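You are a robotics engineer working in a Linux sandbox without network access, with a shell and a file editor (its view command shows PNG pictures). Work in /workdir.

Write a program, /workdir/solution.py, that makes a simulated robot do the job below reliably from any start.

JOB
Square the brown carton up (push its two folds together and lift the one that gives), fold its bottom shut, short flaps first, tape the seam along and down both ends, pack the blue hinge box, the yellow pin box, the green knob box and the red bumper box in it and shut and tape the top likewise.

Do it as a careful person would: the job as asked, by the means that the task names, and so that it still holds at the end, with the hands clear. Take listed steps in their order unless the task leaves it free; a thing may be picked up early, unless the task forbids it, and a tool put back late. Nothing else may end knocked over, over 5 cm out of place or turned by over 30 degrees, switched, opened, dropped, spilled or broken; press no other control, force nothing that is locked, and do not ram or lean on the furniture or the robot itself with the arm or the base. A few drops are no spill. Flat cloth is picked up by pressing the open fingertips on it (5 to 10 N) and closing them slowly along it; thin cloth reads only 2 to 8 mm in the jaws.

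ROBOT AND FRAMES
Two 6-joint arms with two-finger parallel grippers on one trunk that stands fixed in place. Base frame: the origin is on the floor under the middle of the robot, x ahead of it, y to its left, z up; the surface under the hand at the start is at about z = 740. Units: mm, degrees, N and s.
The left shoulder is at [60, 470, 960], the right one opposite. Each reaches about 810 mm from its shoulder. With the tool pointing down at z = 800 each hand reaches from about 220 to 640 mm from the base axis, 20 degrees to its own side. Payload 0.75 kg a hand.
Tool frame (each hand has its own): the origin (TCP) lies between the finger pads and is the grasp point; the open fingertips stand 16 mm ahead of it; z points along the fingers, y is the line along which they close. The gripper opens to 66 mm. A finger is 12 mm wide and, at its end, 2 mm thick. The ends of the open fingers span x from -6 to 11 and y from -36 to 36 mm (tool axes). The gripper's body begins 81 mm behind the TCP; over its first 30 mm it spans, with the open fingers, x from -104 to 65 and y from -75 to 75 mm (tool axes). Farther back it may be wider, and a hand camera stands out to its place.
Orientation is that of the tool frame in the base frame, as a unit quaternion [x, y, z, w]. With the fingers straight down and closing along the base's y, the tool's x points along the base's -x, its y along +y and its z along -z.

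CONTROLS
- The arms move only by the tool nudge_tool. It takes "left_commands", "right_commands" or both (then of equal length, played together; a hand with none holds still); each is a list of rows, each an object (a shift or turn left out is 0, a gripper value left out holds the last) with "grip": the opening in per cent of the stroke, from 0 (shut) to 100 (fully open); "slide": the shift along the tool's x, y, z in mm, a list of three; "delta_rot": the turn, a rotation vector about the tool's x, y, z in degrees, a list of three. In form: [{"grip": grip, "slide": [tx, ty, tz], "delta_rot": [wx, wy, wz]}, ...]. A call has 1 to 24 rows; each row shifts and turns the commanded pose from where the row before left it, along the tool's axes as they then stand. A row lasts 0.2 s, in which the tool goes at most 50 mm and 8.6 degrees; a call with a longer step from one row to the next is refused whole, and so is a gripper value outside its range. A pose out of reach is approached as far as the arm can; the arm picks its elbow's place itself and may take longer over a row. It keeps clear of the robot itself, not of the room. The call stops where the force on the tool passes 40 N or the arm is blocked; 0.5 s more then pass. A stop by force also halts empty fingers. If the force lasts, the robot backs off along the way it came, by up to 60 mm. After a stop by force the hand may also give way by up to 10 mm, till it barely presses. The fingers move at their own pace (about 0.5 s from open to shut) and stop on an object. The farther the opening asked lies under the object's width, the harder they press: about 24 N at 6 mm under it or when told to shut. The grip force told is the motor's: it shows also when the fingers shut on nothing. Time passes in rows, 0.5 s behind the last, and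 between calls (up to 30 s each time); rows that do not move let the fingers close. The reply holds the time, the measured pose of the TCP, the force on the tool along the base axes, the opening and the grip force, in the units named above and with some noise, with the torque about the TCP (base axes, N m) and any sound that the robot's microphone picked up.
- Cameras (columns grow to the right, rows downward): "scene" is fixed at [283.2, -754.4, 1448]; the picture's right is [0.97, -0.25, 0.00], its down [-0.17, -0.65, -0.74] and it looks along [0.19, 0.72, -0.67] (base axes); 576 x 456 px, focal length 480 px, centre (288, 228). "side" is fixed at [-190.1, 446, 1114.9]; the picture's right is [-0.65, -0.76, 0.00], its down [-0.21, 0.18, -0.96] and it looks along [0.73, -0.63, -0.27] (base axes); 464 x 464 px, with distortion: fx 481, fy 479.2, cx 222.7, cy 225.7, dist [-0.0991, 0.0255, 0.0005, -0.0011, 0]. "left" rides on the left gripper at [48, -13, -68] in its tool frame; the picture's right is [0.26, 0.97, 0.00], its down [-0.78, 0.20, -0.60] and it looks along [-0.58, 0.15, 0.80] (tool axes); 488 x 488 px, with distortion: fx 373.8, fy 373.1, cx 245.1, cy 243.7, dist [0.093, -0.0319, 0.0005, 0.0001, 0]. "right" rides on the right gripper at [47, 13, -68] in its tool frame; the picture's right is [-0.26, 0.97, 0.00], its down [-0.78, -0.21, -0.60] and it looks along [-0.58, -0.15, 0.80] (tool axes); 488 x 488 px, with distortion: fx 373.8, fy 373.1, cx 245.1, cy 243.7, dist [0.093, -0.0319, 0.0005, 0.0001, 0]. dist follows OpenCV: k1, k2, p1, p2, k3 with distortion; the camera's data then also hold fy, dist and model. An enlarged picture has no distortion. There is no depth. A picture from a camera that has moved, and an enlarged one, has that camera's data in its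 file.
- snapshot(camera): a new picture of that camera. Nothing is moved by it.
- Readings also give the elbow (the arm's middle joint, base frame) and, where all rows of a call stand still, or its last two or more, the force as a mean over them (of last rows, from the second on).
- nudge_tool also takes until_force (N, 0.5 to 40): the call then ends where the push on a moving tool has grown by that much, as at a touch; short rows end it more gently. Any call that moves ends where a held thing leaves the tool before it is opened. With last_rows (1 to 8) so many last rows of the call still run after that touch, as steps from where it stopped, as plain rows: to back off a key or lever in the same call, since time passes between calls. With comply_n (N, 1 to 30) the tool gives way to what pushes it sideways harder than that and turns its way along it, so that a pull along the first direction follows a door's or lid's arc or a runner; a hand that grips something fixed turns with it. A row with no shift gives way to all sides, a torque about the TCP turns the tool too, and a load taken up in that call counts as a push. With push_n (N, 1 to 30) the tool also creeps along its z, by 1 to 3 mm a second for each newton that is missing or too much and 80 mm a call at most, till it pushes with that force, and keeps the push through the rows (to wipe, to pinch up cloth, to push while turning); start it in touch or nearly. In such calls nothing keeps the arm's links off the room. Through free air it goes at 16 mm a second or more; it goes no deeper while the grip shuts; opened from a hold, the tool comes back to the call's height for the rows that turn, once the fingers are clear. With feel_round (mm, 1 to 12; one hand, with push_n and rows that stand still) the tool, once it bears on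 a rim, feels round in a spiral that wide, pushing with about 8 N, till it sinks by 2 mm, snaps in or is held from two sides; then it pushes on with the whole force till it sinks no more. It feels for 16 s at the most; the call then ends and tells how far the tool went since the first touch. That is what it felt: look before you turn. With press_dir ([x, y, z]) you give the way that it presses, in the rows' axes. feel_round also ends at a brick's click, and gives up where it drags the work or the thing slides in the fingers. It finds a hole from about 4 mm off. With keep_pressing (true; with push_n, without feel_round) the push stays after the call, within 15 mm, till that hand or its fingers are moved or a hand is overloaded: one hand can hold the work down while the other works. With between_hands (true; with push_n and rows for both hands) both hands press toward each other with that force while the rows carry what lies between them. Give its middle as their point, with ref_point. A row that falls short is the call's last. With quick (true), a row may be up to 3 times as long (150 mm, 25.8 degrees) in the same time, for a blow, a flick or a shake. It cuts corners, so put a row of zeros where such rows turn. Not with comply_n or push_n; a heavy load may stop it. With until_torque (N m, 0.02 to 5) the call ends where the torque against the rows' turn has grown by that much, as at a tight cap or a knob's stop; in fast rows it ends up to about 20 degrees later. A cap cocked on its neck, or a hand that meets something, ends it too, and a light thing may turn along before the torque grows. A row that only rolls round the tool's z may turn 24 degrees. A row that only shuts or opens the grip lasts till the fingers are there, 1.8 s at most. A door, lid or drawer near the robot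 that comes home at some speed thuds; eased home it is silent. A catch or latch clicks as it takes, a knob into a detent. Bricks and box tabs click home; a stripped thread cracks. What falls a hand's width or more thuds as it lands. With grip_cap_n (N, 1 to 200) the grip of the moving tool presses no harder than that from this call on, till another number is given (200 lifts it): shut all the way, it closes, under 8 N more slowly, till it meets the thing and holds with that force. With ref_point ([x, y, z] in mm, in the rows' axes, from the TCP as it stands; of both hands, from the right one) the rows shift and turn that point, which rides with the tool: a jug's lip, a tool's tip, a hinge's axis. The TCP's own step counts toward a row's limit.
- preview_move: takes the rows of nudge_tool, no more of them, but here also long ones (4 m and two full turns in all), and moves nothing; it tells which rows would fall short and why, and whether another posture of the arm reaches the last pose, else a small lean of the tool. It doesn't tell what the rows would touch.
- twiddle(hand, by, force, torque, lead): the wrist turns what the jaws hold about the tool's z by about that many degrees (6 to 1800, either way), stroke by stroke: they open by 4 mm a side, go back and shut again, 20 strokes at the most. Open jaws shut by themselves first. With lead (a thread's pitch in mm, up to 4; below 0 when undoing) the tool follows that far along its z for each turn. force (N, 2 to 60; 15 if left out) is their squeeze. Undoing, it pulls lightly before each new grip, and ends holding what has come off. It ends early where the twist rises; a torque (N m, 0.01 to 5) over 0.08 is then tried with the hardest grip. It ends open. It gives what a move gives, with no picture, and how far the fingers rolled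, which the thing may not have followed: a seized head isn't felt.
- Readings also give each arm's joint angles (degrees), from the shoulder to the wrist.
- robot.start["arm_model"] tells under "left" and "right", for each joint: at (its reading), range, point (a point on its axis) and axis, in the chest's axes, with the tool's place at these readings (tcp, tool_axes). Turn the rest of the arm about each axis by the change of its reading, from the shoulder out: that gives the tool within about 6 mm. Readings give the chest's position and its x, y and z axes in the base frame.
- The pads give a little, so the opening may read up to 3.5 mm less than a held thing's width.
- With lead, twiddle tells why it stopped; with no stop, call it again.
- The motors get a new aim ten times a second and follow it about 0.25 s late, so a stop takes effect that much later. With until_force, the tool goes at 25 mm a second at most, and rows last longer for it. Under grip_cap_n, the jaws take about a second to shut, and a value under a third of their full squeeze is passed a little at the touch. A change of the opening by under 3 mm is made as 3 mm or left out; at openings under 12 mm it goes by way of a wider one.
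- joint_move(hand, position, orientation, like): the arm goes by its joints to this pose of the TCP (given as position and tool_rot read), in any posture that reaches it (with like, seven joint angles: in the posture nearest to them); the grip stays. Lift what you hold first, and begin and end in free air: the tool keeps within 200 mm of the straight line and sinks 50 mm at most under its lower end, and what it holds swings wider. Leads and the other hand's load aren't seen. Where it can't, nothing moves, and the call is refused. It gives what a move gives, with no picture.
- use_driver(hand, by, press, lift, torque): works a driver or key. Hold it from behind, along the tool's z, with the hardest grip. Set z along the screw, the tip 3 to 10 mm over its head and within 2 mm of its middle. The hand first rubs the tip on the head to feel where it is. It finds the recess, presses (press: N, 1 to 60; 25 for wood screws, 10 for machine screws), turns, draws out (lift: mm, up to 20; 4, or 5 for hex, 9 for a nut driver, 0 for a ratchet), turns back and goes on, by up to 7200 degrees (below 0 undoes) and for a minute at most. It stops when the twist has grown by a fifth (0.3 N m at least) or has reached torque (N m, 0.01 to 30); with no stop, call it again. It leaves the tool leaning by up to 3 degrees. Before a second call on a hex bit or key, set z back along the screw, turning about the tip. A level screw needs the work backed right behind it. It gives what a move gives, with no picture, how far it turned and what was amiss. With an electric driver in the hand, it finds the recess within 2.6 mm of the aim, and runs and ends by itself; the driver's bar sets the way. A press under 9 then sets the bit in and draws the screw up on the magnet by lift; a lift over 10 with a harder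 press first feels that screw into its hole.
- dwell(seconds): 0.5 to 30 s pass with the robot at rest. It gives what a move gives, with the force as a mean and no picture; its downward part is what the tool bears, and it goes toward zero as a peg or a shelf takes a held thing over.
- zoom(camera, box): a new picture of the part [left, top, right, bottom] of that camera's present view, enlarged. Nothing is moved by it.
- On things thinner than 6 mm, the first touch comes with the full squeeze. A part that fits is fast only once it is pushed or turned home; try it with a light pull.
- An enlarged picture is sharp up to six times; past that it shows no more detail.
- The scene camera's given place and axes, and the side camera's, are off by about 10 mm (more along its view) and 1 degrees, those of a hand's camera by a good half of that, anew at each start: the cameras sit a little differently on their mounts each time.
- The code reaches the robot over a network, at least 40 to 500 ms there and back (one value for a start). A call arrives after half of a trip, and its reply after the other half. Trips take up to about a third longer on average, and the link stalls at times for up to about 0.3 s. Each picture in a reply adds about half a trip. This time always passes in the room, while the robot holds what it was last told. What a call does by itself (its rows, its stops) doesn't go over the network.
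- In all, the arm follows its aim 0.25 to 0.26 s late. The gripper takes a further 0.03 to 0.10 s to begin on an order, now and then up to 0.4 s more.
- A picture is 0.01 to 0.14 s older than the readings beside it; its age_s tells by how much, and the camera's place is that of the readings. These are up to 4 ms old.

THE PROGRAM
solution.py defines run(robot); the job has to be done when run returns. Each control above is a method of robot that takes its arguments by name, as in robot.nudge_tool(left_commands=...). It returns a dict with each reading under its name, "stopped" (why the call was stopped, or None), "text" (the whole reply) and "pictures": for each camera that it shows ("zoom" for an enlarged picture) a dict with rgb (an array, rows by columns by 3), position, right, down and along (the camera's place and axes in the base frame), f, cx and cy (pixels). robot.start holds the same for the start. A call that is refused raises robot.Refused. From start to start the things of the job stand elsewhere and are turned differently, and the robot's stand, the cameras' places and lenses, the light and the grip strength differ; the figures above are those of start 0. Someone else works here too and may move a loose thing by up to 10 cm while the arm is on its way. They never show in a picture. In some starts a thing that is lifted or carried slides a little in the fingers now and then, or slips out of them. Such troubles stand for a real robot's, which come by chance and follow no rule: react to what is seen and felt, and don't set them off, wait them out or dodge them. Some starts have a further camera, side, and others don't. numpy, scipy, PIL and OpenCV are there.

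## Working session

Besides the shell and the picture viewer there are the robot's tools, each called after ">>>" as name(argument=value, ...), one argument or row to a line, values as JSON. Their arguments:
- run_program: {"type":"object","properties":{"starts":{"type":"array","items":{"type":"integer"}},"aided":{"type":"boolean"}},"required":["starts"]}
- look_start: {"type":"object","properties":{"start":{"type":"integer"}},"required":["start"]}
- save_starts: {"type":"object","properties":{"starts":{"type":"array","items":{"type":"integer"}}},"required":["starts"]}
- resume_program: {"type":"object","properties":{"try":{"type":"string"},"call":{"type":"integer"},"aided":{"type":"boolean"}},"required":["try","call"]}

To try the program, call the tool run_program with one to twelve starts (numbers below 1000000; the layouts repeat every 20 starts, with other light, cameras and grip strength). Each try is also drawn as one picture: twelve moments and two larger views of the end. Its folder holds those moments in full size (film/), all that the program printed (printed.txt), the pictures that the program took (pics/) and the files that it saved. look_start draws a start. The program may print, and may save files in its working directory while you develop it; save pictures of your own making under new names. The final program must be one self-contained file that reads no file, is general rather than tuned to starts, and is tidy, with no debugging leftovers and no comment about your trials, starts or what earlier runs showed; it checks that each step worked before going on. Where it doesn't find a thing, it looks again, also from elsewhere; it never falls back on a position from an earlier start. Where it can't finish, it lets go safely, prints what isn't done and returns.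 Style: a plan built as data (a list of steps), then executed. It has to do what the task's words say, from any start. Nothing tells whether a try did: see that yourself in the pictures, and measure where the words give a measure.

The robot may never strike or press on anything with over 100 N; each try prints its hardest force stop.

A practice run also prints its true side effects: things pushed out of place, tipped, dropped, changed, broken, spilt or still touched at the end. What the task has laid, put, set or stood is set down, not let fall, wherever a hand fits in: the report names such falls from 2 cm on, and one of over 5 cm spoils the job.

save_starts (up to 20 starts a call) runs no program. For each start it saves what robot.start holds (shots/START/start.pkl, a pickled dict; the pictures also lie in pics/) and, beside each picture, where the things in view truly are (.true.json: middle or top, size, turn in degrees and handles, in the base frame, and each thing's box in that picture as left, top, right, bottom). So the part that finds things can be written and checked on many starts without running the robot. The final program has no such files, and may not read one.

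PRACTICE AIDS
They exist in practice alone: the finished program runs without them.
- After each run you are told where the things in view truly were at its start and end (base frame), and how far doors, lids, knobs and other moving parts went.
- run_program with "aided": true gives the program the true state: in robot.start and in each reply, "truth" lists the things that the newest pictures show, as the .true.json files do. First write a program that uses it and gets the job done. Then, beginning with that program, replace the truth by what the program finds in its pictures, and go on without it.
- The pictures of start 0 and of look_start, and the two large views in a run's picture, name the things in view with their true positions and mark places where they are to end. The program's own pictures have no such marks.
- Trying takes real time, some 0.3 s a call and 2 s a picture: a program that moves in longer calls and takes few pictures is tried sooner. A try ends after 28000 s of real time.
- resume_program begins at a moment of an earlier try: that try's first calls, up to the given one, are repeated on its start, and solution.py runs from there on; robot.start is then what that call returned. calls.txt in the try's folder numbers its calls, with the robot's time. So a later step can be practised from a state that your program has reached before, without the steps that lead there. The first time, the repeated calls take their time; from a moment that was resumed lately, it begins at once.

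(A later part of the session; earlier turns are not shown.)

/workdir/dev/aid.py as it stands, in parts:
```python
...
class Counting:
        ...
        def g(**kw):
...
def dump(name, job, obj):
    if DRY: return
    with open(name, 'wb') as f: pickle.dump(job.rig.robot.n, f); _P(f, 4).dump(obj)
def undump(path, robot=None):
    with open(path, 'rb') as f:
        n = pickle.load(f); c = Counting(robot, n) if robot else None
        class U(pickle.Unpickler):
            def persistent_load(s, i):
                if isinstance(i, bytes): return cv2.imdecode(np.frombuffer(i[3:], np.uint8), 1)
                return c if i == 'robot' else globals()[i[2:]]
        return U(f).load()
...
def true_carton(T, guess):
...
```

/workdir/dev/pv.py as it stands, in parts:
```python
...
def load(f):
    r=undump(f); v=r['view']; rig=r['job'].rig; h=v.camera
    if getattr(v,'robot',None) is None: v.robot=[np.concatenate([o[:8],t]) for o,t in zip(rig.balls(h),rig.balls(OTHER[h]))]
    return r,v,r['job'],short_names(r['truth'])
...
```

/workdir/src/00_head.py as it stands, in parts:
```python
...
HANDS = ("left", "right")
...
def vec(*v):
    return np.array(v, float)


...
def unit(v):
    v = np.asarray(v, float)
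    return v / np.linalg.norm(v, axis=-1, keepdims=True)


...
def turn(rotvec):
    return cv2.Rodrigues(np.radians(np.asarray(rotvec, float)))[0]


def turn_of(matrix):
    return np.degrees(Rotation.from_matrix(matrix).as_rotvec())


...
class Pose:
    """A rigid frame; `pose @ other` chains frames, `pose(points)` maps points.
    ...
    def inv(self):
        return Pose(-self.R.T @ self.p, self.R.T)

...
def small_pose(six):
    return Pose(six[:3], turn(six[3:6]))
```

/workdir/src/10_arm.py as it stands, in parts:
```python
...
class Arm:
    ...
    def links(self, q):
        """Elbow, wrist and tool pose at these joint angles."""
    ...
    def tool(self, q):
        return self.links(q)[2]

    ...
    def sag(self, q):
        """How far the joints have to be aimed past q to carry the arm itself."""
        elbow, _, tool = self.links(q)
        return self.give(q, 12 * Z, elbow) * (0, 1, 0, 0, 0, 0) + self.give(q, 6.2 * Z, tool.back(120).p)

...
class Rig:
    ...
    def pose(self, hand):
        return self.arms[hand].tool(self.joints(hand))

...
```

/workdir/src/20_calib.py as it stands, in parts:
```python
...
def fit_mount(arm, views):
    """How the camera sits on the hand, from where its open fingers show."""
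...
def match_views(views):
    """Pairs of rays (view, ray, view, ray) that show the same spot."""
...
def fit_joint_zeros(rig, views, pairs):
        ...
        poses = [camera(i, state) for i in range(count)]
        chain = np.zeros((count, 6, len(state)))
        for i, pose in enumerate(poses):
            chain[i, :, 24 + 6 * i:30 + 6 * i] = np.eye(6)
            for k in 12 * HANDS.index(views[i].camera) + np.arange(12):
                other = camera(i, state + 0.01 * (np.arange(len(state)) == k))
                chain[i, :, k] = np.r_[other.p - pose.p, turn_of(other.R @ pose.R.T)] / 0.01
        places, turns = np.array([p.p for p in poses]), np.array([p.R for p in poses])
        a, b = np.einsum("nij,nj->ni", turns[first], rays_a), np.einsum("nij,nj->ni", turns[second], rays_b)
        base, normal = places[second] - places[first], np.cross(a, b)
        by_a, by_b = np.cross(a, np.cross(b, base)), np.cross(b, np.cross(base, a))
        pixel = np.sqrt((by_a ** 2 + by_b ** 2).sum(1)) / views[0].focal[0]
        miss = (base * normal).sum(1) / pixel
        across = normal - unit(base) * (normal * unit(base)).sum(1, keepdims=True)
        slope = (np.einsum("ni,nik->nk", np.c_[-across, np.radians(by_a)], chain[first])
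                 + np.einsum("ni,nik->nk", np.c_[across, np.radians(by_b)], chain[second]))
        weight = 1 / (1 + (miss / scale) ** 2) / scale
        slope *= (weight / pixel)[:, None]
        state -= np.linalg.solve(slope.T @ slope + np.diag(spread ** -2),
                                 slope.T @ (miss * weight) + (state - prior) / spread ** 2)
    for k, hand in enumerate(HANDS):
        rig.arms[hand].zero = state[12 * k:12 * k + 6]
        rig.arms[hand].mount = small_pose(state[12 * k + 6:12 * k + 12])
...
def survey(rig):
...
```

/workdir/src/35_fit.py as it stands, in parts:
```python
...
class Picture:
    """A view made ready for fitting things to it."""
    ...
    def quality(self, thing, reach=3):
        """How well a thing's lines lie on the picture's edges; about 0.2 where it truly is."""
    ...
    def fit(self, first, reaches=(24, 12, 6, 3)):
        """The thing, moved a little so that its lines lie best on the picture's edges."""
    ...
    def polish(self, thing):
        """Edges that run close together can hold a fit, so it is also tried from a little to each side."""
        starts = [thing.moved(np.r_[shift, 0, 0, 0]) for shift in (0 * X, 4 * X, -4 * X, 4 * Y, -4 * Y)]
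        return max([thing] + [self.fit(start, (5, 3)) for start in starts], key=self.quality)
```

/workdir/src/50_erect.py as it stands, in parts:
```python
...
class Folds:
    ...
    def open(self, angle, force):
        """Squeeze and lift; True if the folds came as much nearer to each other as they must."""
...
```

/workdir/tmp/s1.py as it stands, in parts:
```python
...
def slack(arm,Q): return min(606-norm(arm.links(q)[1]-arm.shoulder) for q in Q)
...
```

View /workdir/tmp/m.png

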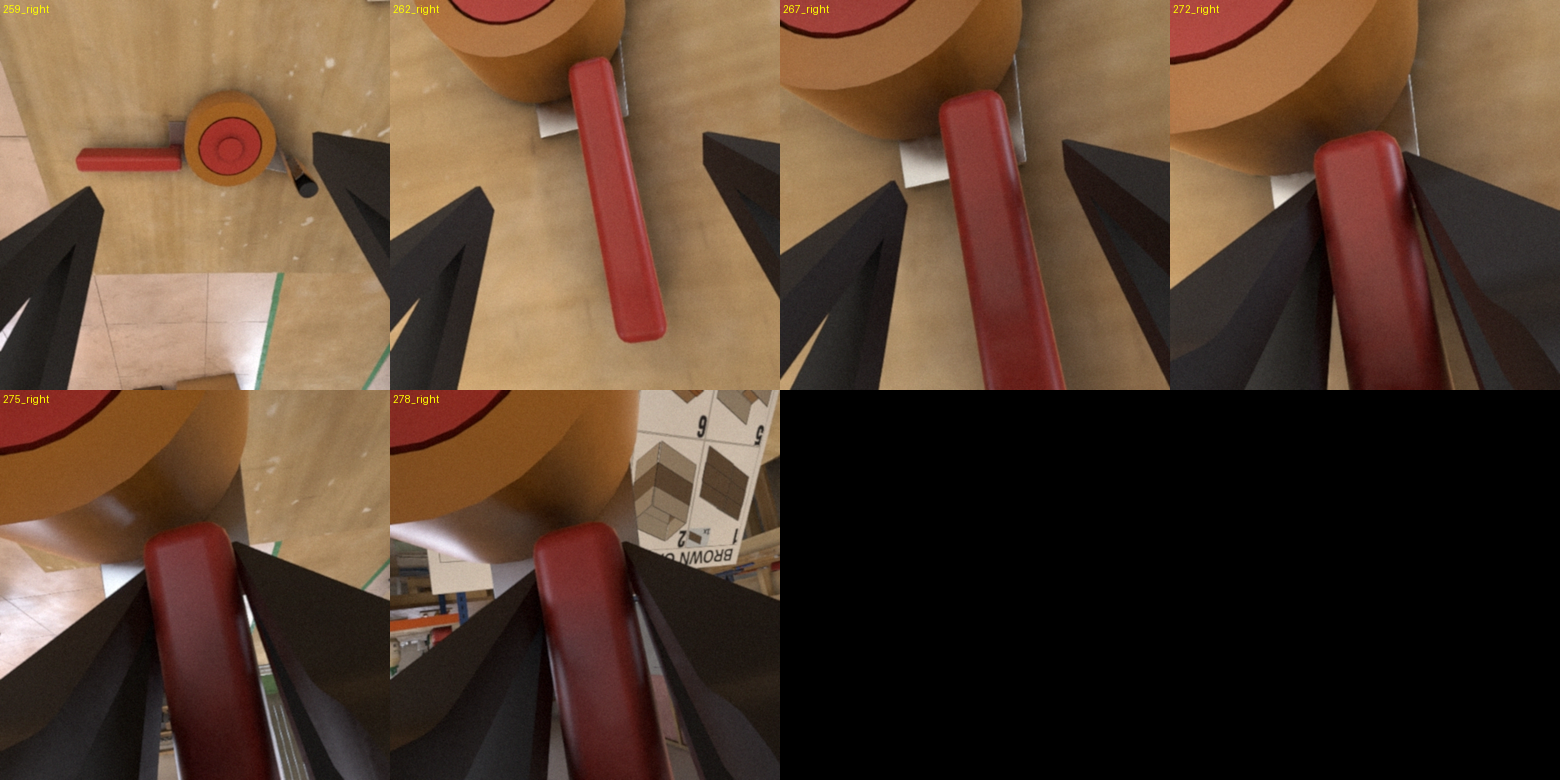

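```bash
cd /workdir; cat > tmp/cal1.py <<'EOF'
exec(open('/workdir/dev/pv.py').read())
r=undump('runs/073_start5/survey.pk'); V=r['views']; job=r['job']; R=[]
seen=set()
for f in sorted(glob.glob('runs/07[3-9]*/see_*.pk')):
    try: rr,v,j,T=load(f)
    except Exception as e: print(f,e); continue
    key=tuple(np.round(v.joints/3))
    if key in seen or v.camera!='right' or 'hold' in f or 'note' in f: continue
    seen.add(key); R.append((f,v,T,j.carton))
print(len(R))
A=V+[x[1] for x in R]
pairs=match_views(A); print(len(pairs))
out=[]
for f,v,T,k in R:
    c=true_carton(T,k); P=Picture(v); e=None
    if 'carton' in f and c is not None:
        c.parts=(); c.spread=lambda: vec(10,10,4,1,1,3,.05,.1,.1,.1,.1); g=P.polish(P.fit(c)); e=(c.pose@g.pose.inv()@v.pose, P.quality(g), c.pose.p)
    out.append(e)
dump('tmp/cal5.pk',job if hasattr(job.rig.robot,'n') else type('J',(),{'rig':type('R',(),{'robot':type('N',(),{'n':0})})}),dict(job=job,views=A,pairs=pairs,true=[None]*12+out))
EOF
python3 tmp/cal1.py; ls dev
```

```text
21
11089
aid.py
b.sh
ba.py
ba2.py
ba3.py
base0.py
bot.py
clamp.py
design.py
devtools.py
dry.py
e1.py
e10.py
e11.py
e12.py
e13.py
e14.py
e15.py
e16.py
e17.py
e18.py
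e19.py
e2.py
e20.py
e21.py
e22.py
e23.py
e24.py
e25.py
e26.py
e27.py
e28.py
e29.py
e3.py
e30.py
e31.py
e32.py
e33.py
e34.py
e35.py
e36.py
e37.py
e38.py
e39.py
e4.py
e40.py
e41.py
e42.py
e43.py
e44.py
e45.py
e5.py
e6.py
e7.py
e8.py
e9.py
ed.py
fing.py
flaps.py
fric.py
fric2.py
geo.py
gun.py
kin.py
mk.sh
mont.py
off.py
pack.py
pv.py
shut.py
shut2.py
stiff.py
tape.py
x.sh
```

```bash
cd /workdir; cat > dev/ba9.py <<'EOF'
exec(open('/workdir/dev/pv.py').read())
def grav(arm,q):
    e,w,t=arm.links(q); return arm.sag(q)
def model(arm,view,own,names):
    """own: 12 + extras"""
    q=view.joints+own[:6]; k=12; G=grav(arm,view.joints); a=copy(arm)
    for n in names:
        if n=='flex': q=q-own[k:k+6]*G; k+=6
        if n=='flex1': q=q-own[k]*G; k+=1
        if n=='lash': q=q-own[k:k+6]*np.tanh(G/0.03); k+=6
        if n=='gain': q=q+own[k:k+6]*(view.joints-vec(0,0,90,0,70,0))/100; k+=6
        if n=='len': a.UPPER=arm.UPPER+own[k]*Z; a.FORE=arm.FORE+own[k+1]; k+=2
        if n=='base': a.shoulder=arm.shoulder+own[k:k+3]; k+=3
    return a.tool(q)@small_pose(own[6:12])@arm.tool(view.joints).inv()@view.given
SP={'flex':[1]*6,'flex1':[1],'lash':[.3]*6,'gain':[1]*6,'len':[2,2],'base':[3,3,3]}
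def ba(rig,views,pairs,names=(),slack=(.5,.1),use=None,mounts=None):
    if use is not None: pairs=[p for p in pairs if p[0] in use and p[2] in use]
    first,rays_a,second,rays_b=(np.array(c) for c in zip(*pairs)); count=len(views)
    sp=np.r_[[1,1,1,3,3,5,.8,.8,.8,.3,.3,.3],*[SP[n] for n in names]]; n=len(sp)
    prior=np.concatenate([np.r_[np.zeros(6),mounts[h],np.zeros(n-12)] for h in HANDS]+[np.zeros(6*count)])
    spread=np.r_[sp,sp,([slack[0]]*3+[slack[1]]*3)*count]; state=prior.copy()
    for k,h in enumerate(HANDS): state[n*k:n*k+6]=rig.arms[h].zero
    def camera(i,state,sl=1):
        h=views[i].camera; pose=model(rig.arms[h],views[i],state[n*HANDS.index(h):][:n],names); s=state[2*n+6*i:][:6]*sl
        return Pose(pose.p+s[:3],turn(s[3:])@pose.R)
    for scale in (10,5,3,2,1,1,.7,.5,.5):
        poses=[camera(i,state) for i in range(count)]; chain=np.zeros((count,6,len(state)))
        for i,pose in enumerate(poses):
            chain[i,:,2*n+6*i:2*n+6+6*i]=np.eye(6)
            for k in n*HANDS.index(views[i].camera)+np.arange(n):
                o=camera(i,state+.01*(np.arange(len(state))==k)); chain[i,:,k]=np.r_[o.p-pose.p,turn_of(o.R@pose.R.T)]/.01
        places,turns=np.array([p.p for p in poses]),np.array([p.R for p in poses])
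        a,b=np.einsum("nij,nj->ni",turns[first],rays_a),np.einsum("nij,nj->ni",turns[second],rays_b)
        base,normal=places[second]-places[first],np.cross(a,b)
        by_a,by_b=np.cross(a,np.cross(b,base)),np.cross(b,np.cross(base,a))
        pixel=np.sqrt((by_a**2+by_b**2).sum(1))/views[0].focal[0]; miss=(base*normal).sum(1)/pixel
        across=normal-unit(base)*(normal*unit(base)).sum(1,keepdims=True)
        slope=np.einsum("ni,nik->nk",np.c_[-across,np.radians(by_a)],chain[first])+np.einsum("ni,nik->nk",np.c_[across,np.radians(by_b)],chain[second])
        weight=1/(1+(miss/scale)**2)/scale; slope*=(weight/pixel)[:,None]
        state-=np.linalg.solve(slope.T@slope+np.diag(spread**-2.),slope.T@(miss*weight)+(state-prior)/spread**2)
    return state[:2*n].reshape(2,n),state[2*n:].reshape(-1,6),[camera(i,state,0) for i in range(count)],[camera(i,state) for i in range(count)],np.median(np.abs(miss))
def report(D,res,use=None):
    own,sl,kin,full,miss=res; sl=sl[list(use)] if use is not None else sl
    print('  slack mm',np.sqrt((sl[:,:3]**2).mean(0)).round(2).tolist(),'deg',np.sqrt((sl[:,3:]**2).mean(0)).round(2).tolist(),'miss %.3f'%miss)
    for o in own: print('  ',o.round(2).tolist())
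    E=np.array([(kin[i]@t[0].inv())(t[2])-t[2] for i,t in enumerate(D['true']) if t and t[1]>.15]); print('   carton err mean',E.mean(0),'sd',E.std(0),len(E))
EOF
cat > tmp/cal2.py <<'EOF'
exec(open('/workdir/dev/ba9.py').read())
D=undump('tmp/cal5.pk'); rig=D['job'].rig; V=D['views']
M={h:fit_mount(rig.arms[h],[v for v in V[:12] if v.camera==h]) for h in HANDS}; print(M)
for use in (range(12),None):
  for names in ((),('flex',),('lash',),('gain',),('len','base'),('flex','gain','len','base','lash')):
    print(use,names); report(D,ba(rig,V,D['pairs'],names,(1,.2),use,M),use)
EOF
python3 tmp/cal2.py
```

```text
{'left': array([-1.4,  3. , -1.9, -0.7, -0.2, -0.2]), 'right': array([ 3.9, -0.8,  9.9,  0. ,  0.1,  0.4])}
range(0, 12) ()
  slack mm [0.25, 0.32, 0.32] deg [0.09, 0.1, 0.05] miss 0.187
   [-1.16, 0.39, -0.01, 2.57, -0.9, -3.04, -1.39, 2.75, -1.7, -0.44, -0.15, -0.16]
   [0.38, 0.65, -0.01, -2.16, 0.59, 0.51, 3.72, -1.34, 9.1, -0.27, 0.02, 0.46]
   carton err mean [-2.1 -4.2  1.2] sd [1.9 2.8 3.9] 16
range(0, 12) ('flex',)
  slack mm [0.21, 0.31, 0.2] deg [0.03, 0.04, 0.07] miss 0.187
   [-1.1, 0.28, 0.12, 2.54, -0.89, -3.08, -1.34, 2.84, -1.72, -0.42, -0.14, -0.16, 0.0, 0.05, -0.02, 0.55, 0.15, 0.0]
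   [0.46, 0.89, -0.17, -2.13, 0.56, 0.55, 3.68, -1.26, 9.32, -0.3, 0.03, 0.46, 0.0, -0.1, 0.17, -0.08, 0.22, 0.0]
   carton err mean [-2.4 -3.3  0.3] sd [2.2 2.9 3.7] 16
range(0, 12) ('lash',)
  slack mm [0.21, 0.31, 0.28] deg [0.05, 0.05, 0.05] miss 0.187
   [-1.12, 0.31, 0.07, 2.57, -0.89, -3.07, -1.28, 2.8, -1.7, -0.41, -0.13, -0.16, 0.0, 0.03, 0.01, 0.19, 0.05, 0.0]
   [0.44, 0.68, -0.03, -2.14, 0.57, 0.55, 3.7, -1.24, 9.26, -0.31, 0.05, 0.46, 0.0, 0.06, -0.0, -0.05, 0.07, 0.0]
   carton err mean [-2.5 -3.5  0.7] sd [2.3 2.9 3.7] 16
range(0, 12) ('gain',)
  slack mm [0.21, 0.2, 0.25] deg [0.04, 0.04, 0.05] miss 0.187
   [-1.13, 0.34, 0.07, 2.5, -0.93, -3.08, -1.35, 2.95, -1.89, -0.47, -0.18, -0.16, -0.08, 0.17, 0.1, -0.44, 0.25, -0.09]
   [0.32, 0.76, -0.14, -2.14, 0.69, 0.51, 3.63, -1.32, 9.56, -0.25, 0.04, 0.46, 0.24, 0.18, 0.35, 0.02, -0.16, 0.01]
   carton err mean [-2.2 -4.   0.6] sd [2.3 3.  3.6] 16
range(0, 12) ('len', 'base')
  slack mm [0.26, 0.12, 0.32] deg [0.09, 0.1, 0.05] miss 0.187
   [-0.99, 0.27, 0.05, 2.57, -0.88, -2.99, -1.44, 2.81, -1.89, -0.46, -0.14, -0.16, 0.32, -0.18, -0.34, -0.76, 0.03]
   [0.38, 0.48, 0.12, -2.18, 0.62, 0.42, 3.68, -1.4, 9.46, -0.22, 0.02, 0.46, 1.1, 1.3, 0.34, 0.76, -0.03]
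   carton err mean [-1.5 -3.3  2.1] sd [2.  3.  3.6] 16
range(0, 12) ('flex', 'gain', 'len', 'base', 'lash')
  slack mm [0.18, 0.11, 0.14] deg [0.03, 0.03, 0.03] miss 0.186
   [-0.99, 0.23, 0.07, 2.54, -0.92, -3.0, -1.37, 2.95, -1.84, -0.48, -0.14, -0.16, 0.0, 0.09, 0.05, 0.28, 0.05, 0.0, -0.05, -0.03, 0.12, -0.23, 0.24, -0.06, 0.33, -0.41, -0.35, -0.71, 1.02, 0.0, 0.02, 0.01, -0.01, 0.06, 0.0]
   [0.35, 0.38, -0.06, -2.13, 0.72, 0.48, 3.67, -1.28, 9.65, -0.24, 0.06, 0.46, 0.0, 0.11, 0.2, 0.0, -0.02, 0.0, 0.24, -0.03, 0.23, -0.05, -0.09, 0.03, 0.56, 1.27, 0.35, 0.71, -1.02, 0.0, 0.03, -0.01, -0.12, 0.01, 0.0]
   carton err mean [-1.8 -2.5  1.2] sd [2.5 3.  3.3] 16
None ()
  slack mm [0.27, 0.31, 0.37] deg [0.07, 0.07, 0.04] miss 0.191
   [-1.17, 0.43, -0.01, 2.55, -0.89, -3.05, -1.37, 2.75, -1.68, -0.44, -0.14, -0.16]
   [0.38, 0.63, 0.09, -2.14, 0.53, 0.54, 3.68, -1.11, 9.06, -0.22, 0.01, 0.45]
   carton err mean [-2.4 -4.1  0.8] sd [1.9 2.9 3.8] 16
None ('flex',)
  slack mm [0.25, 0.31, 0.34] deg [0.04, 0.04, 0.05] miss 0.191
   [-1.13, 0.3, 0.11, 2.52, -0.88, -3.09, -1.3, 2.85, -1.71, -0.43, -0.14, -0.16, 0.0, 0.06, -0.05, 0.57, 0.12, 0.0]
   [0.45, 0.76, -0.11, -2.13, 0.51, 0.56, 3.72, -1.08, 9.27, -0.22, 0.01, 0.45, 0.0, -0.05, 0.34, -0.01, 0.02, 0.0]
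   carton err mean [-2.5 -3.5  0.2] sd [2.  2.9 3.7] 16
None ('lash',)
  slack mm [0.27, 0.31, 0.36] deg [0.05, 0.04, 0.04] miss 0.191
   [-1.15, 0.34, 0.06, 2.55, -0.88, -3.09, -1.27, 2.8, -1.69, -0.41, -0.12, -0.16, 0.0, 0.03, 0.01, 0.2, 0.05, 0.0]
   [0.44, 0.69, 0.07, -2.14, 0.51, 0.57, 3.67, -1.1, 9.17, -0.22, 0.01, 0.45, 0.0, -0.0, 0.01, -0.02, 0.01, 0.0]
   carton err mean [-2.6 -3.7  0.5] sd [2.  2.9 3.8] 16
None ('gain',)
  slack mm [0.24, 0.29, 0.34] deg [0.03, 0.04, 0.04] miss 0.191
   [-1.14, 0.34, 0.09, 2.49, -0.92, -3.09, -1.32, 2.97, -1.9, -0.48, -0.17, -0.16, -0.07, 0.2, 0.09, -0.47, 0.27, -0.08]
   [0.37, 0.74, -0.03, -2.13, 0.6, 0.55, 3.69, -1.11, 9.43, -0.21, 0.0, 0.45, 0.15, 0.15, 0.3, 0.0, -0.02, 0.0]
   carton err mean [-2.6 -3.9  0.4] sd [2.2 3.  3.6] 16
None ('len', 'base')
  slack mm [0.26, 0.28, 0.36] deg [0.07, 0.07, 0.04] miss 0.191
   [-1.03, 0.33, 0.05, 2.55, -0.88, -3.0, -1.37, 2.81, -1.9, -0.47, -0.13, -0.16, 0.41, -0.1, -0.34, -0.39, -0.27]
   [0.41, 0.55, 0.16, -2.15, 0.54, 0.51, 3.72, -1.13, 9.36, -0.21, 0.01, 0.45, 0.61, 1.17, 0.34, 0.39, 0.27]
   carton err mean [-1.6 -3.3  1.5] sd [2.  2.9 3.6] 16
None ('flex', 'gain', 'len', 'base', 'lash')
  slack mm [0.24, 0.28, 0.32] deg [0.04, 0.04, 0.03] miss 0.191
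   [-0.99, 0.19, 0.08, 2.52, -0.92, -3.02, -1.32, 2.95, -1.84, -0.48, -0.13, -0.16, 0.0, 0.15, 0.06, 0.29, 0.05, 0.0, -0.01, 0.0, 0.19, -0.29, 0.28, -0.05, 0.2, -0.22, -0.31, -0.33, 0.7, 0.0, 0.02, 0.01, -0.02, 0.06, 0.0]
   [0.42, 0.44, -0.08, -2.14, 0.62, 0.55, 3.7, -1.06, 9.49, -0.21, 0.0, 0.45, 0.0, 0.14, 0.28, -0.1, 0.01, 0.0, 0.13, -0.13, 0.21, -0.02, -0.07, 0.0, 0.4, 1.12, 0.31, 0.33, -0.7, 0.0, 0.06, -0.01, -0.02, -0.02, 0.0]
   carton err mean [-1.7 -2.9  0.7] sd [2.2 2.9 3.5] 16
```

```bash
cd /workdir; wc -l src/*.py dev/*.py
```

```text
# NOTES (dev only)
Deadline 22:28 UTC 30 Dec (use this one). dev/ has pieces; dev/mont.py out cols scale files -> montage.
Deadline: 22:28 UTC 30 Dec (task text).
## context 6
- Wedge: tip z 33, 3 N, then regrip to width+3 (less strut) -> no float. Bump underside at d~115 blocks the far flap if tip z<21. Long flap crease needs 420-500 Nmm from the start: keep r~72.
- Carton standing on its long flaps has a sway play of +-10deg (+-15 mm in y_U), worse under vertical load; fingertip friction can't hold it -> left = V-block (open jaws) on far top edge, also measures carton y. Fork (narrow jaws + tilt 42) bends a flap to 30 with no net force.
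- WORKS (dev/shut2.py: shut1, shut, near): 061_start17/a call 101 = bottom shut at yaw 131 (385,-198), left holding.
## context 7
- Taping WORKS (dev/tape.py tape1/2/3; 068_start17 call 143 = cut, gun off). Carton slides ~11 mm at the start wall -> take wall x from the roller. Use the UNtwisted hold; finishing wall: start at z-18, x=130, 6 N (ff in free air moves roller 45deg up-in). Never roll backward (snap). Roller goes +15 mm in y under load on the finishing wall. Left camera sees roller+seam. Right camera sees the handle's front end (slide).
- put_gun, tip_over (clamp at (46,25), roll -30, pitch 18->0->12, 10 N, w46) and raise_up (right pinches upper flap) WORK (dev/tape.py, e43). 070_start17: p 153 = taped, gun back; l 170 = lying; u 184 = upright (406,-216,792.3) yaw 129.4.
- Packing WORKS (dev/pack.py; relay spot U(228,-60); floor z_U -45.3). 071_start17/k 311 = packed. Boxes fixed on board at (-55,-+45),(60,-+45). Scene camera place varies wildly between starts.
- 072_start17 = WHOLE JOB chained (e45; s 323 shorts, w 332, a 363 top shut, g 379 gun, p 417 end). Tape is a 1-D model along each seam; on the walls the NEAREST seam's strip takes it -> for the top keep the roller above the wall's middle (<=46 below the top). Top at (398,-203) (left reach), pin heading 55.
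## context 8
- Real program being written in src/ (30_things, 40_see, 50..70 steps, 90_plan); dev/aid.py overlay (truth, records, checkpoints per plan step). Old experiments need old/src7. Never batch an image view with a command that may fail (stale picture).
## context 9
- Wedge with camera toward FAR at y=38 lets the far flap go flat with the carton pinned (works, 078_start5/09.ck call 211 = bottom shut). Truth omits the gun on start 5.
   144 src/00_head.py
   408 src/10_arm.py
   146 src/20_calib.py
   180 src/30_things.py
   185 src/35_fit.py
   102 src/40_see.py
   281 src/50_erect.py
   161 src/55_shut.py
   168 src/60_tape.py
    66 src/65_pack.py
    65 src/90_plan.py
   159 dev/aid.py
    31 dev/ba.py
    27 dev/ba2.py
    26 dev/ba3.py
    46 dev/ba9.py
    40 dev/base0.py
    55 dev/bot.py
    16 dev/clamp.py
    37 dev/design.py
   129 dev/devtools.py
    40 dev/dry.py
    18 dev/e1.py
    39 dev/e10.py
    26 dev/e11.py
    17 dev/e12.py
    20 dev/e13.py
    20 dev/e14.py
    13 dev/e15.py
    33 dev/e16.py
    38 dev/e17.py
    23 dev/e18.py
    22 dev/e19.py
    15 dev/e2.py
    19 dev/e20.py
    48 dev/e21.py
    38 dev/e22.py
    43 dev/e23.py
    65 dev/e24.py
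    62 dev/e25.py
    74 dev/e26.py
    71 dev/e27.py
    76 dev/e28.py
     7 dev/e29.py
    10 dev/e3.py
    13 dev/e30.py
     9 dev/e31.py
    13 dev/e32.py
    16 dev/e33.py
     5 dev/e34.py
     2 dev/e35.py
     2 dev/e36.py
     2 dev/e37.py
    25 dev/e38.py
    25 dev/e39.py
    24 dev/e4.py
     7 dev/e40.py
     4 dev/e41.py
     4 dev/e42.py
     9 dev/e43.py
     3 dev/e44.py
     8 dev/e45.py
     9 dev/e5.py
    17 dev/e6.py
    28 dev/e7.py
    31 dev/e8.py
    19 dev/e9.py
     7 dev/ed.py
    63 dev/fing.py
    33 dev/flaps.py
    34 dev/fric.py
    18 dev/fric2.py
    23 dev/geo.py
    34 dev/gun.py
    44 dev/kin.py
    12 dev/mont.py
    21 dev/off.py
    36 dev/pack.py
    22 dev/pv.py
    35 dev/shut.py
    79 dev/shut2.py
    18 dev/stiff.py
   101 dev/tape.py
  4164 total
```

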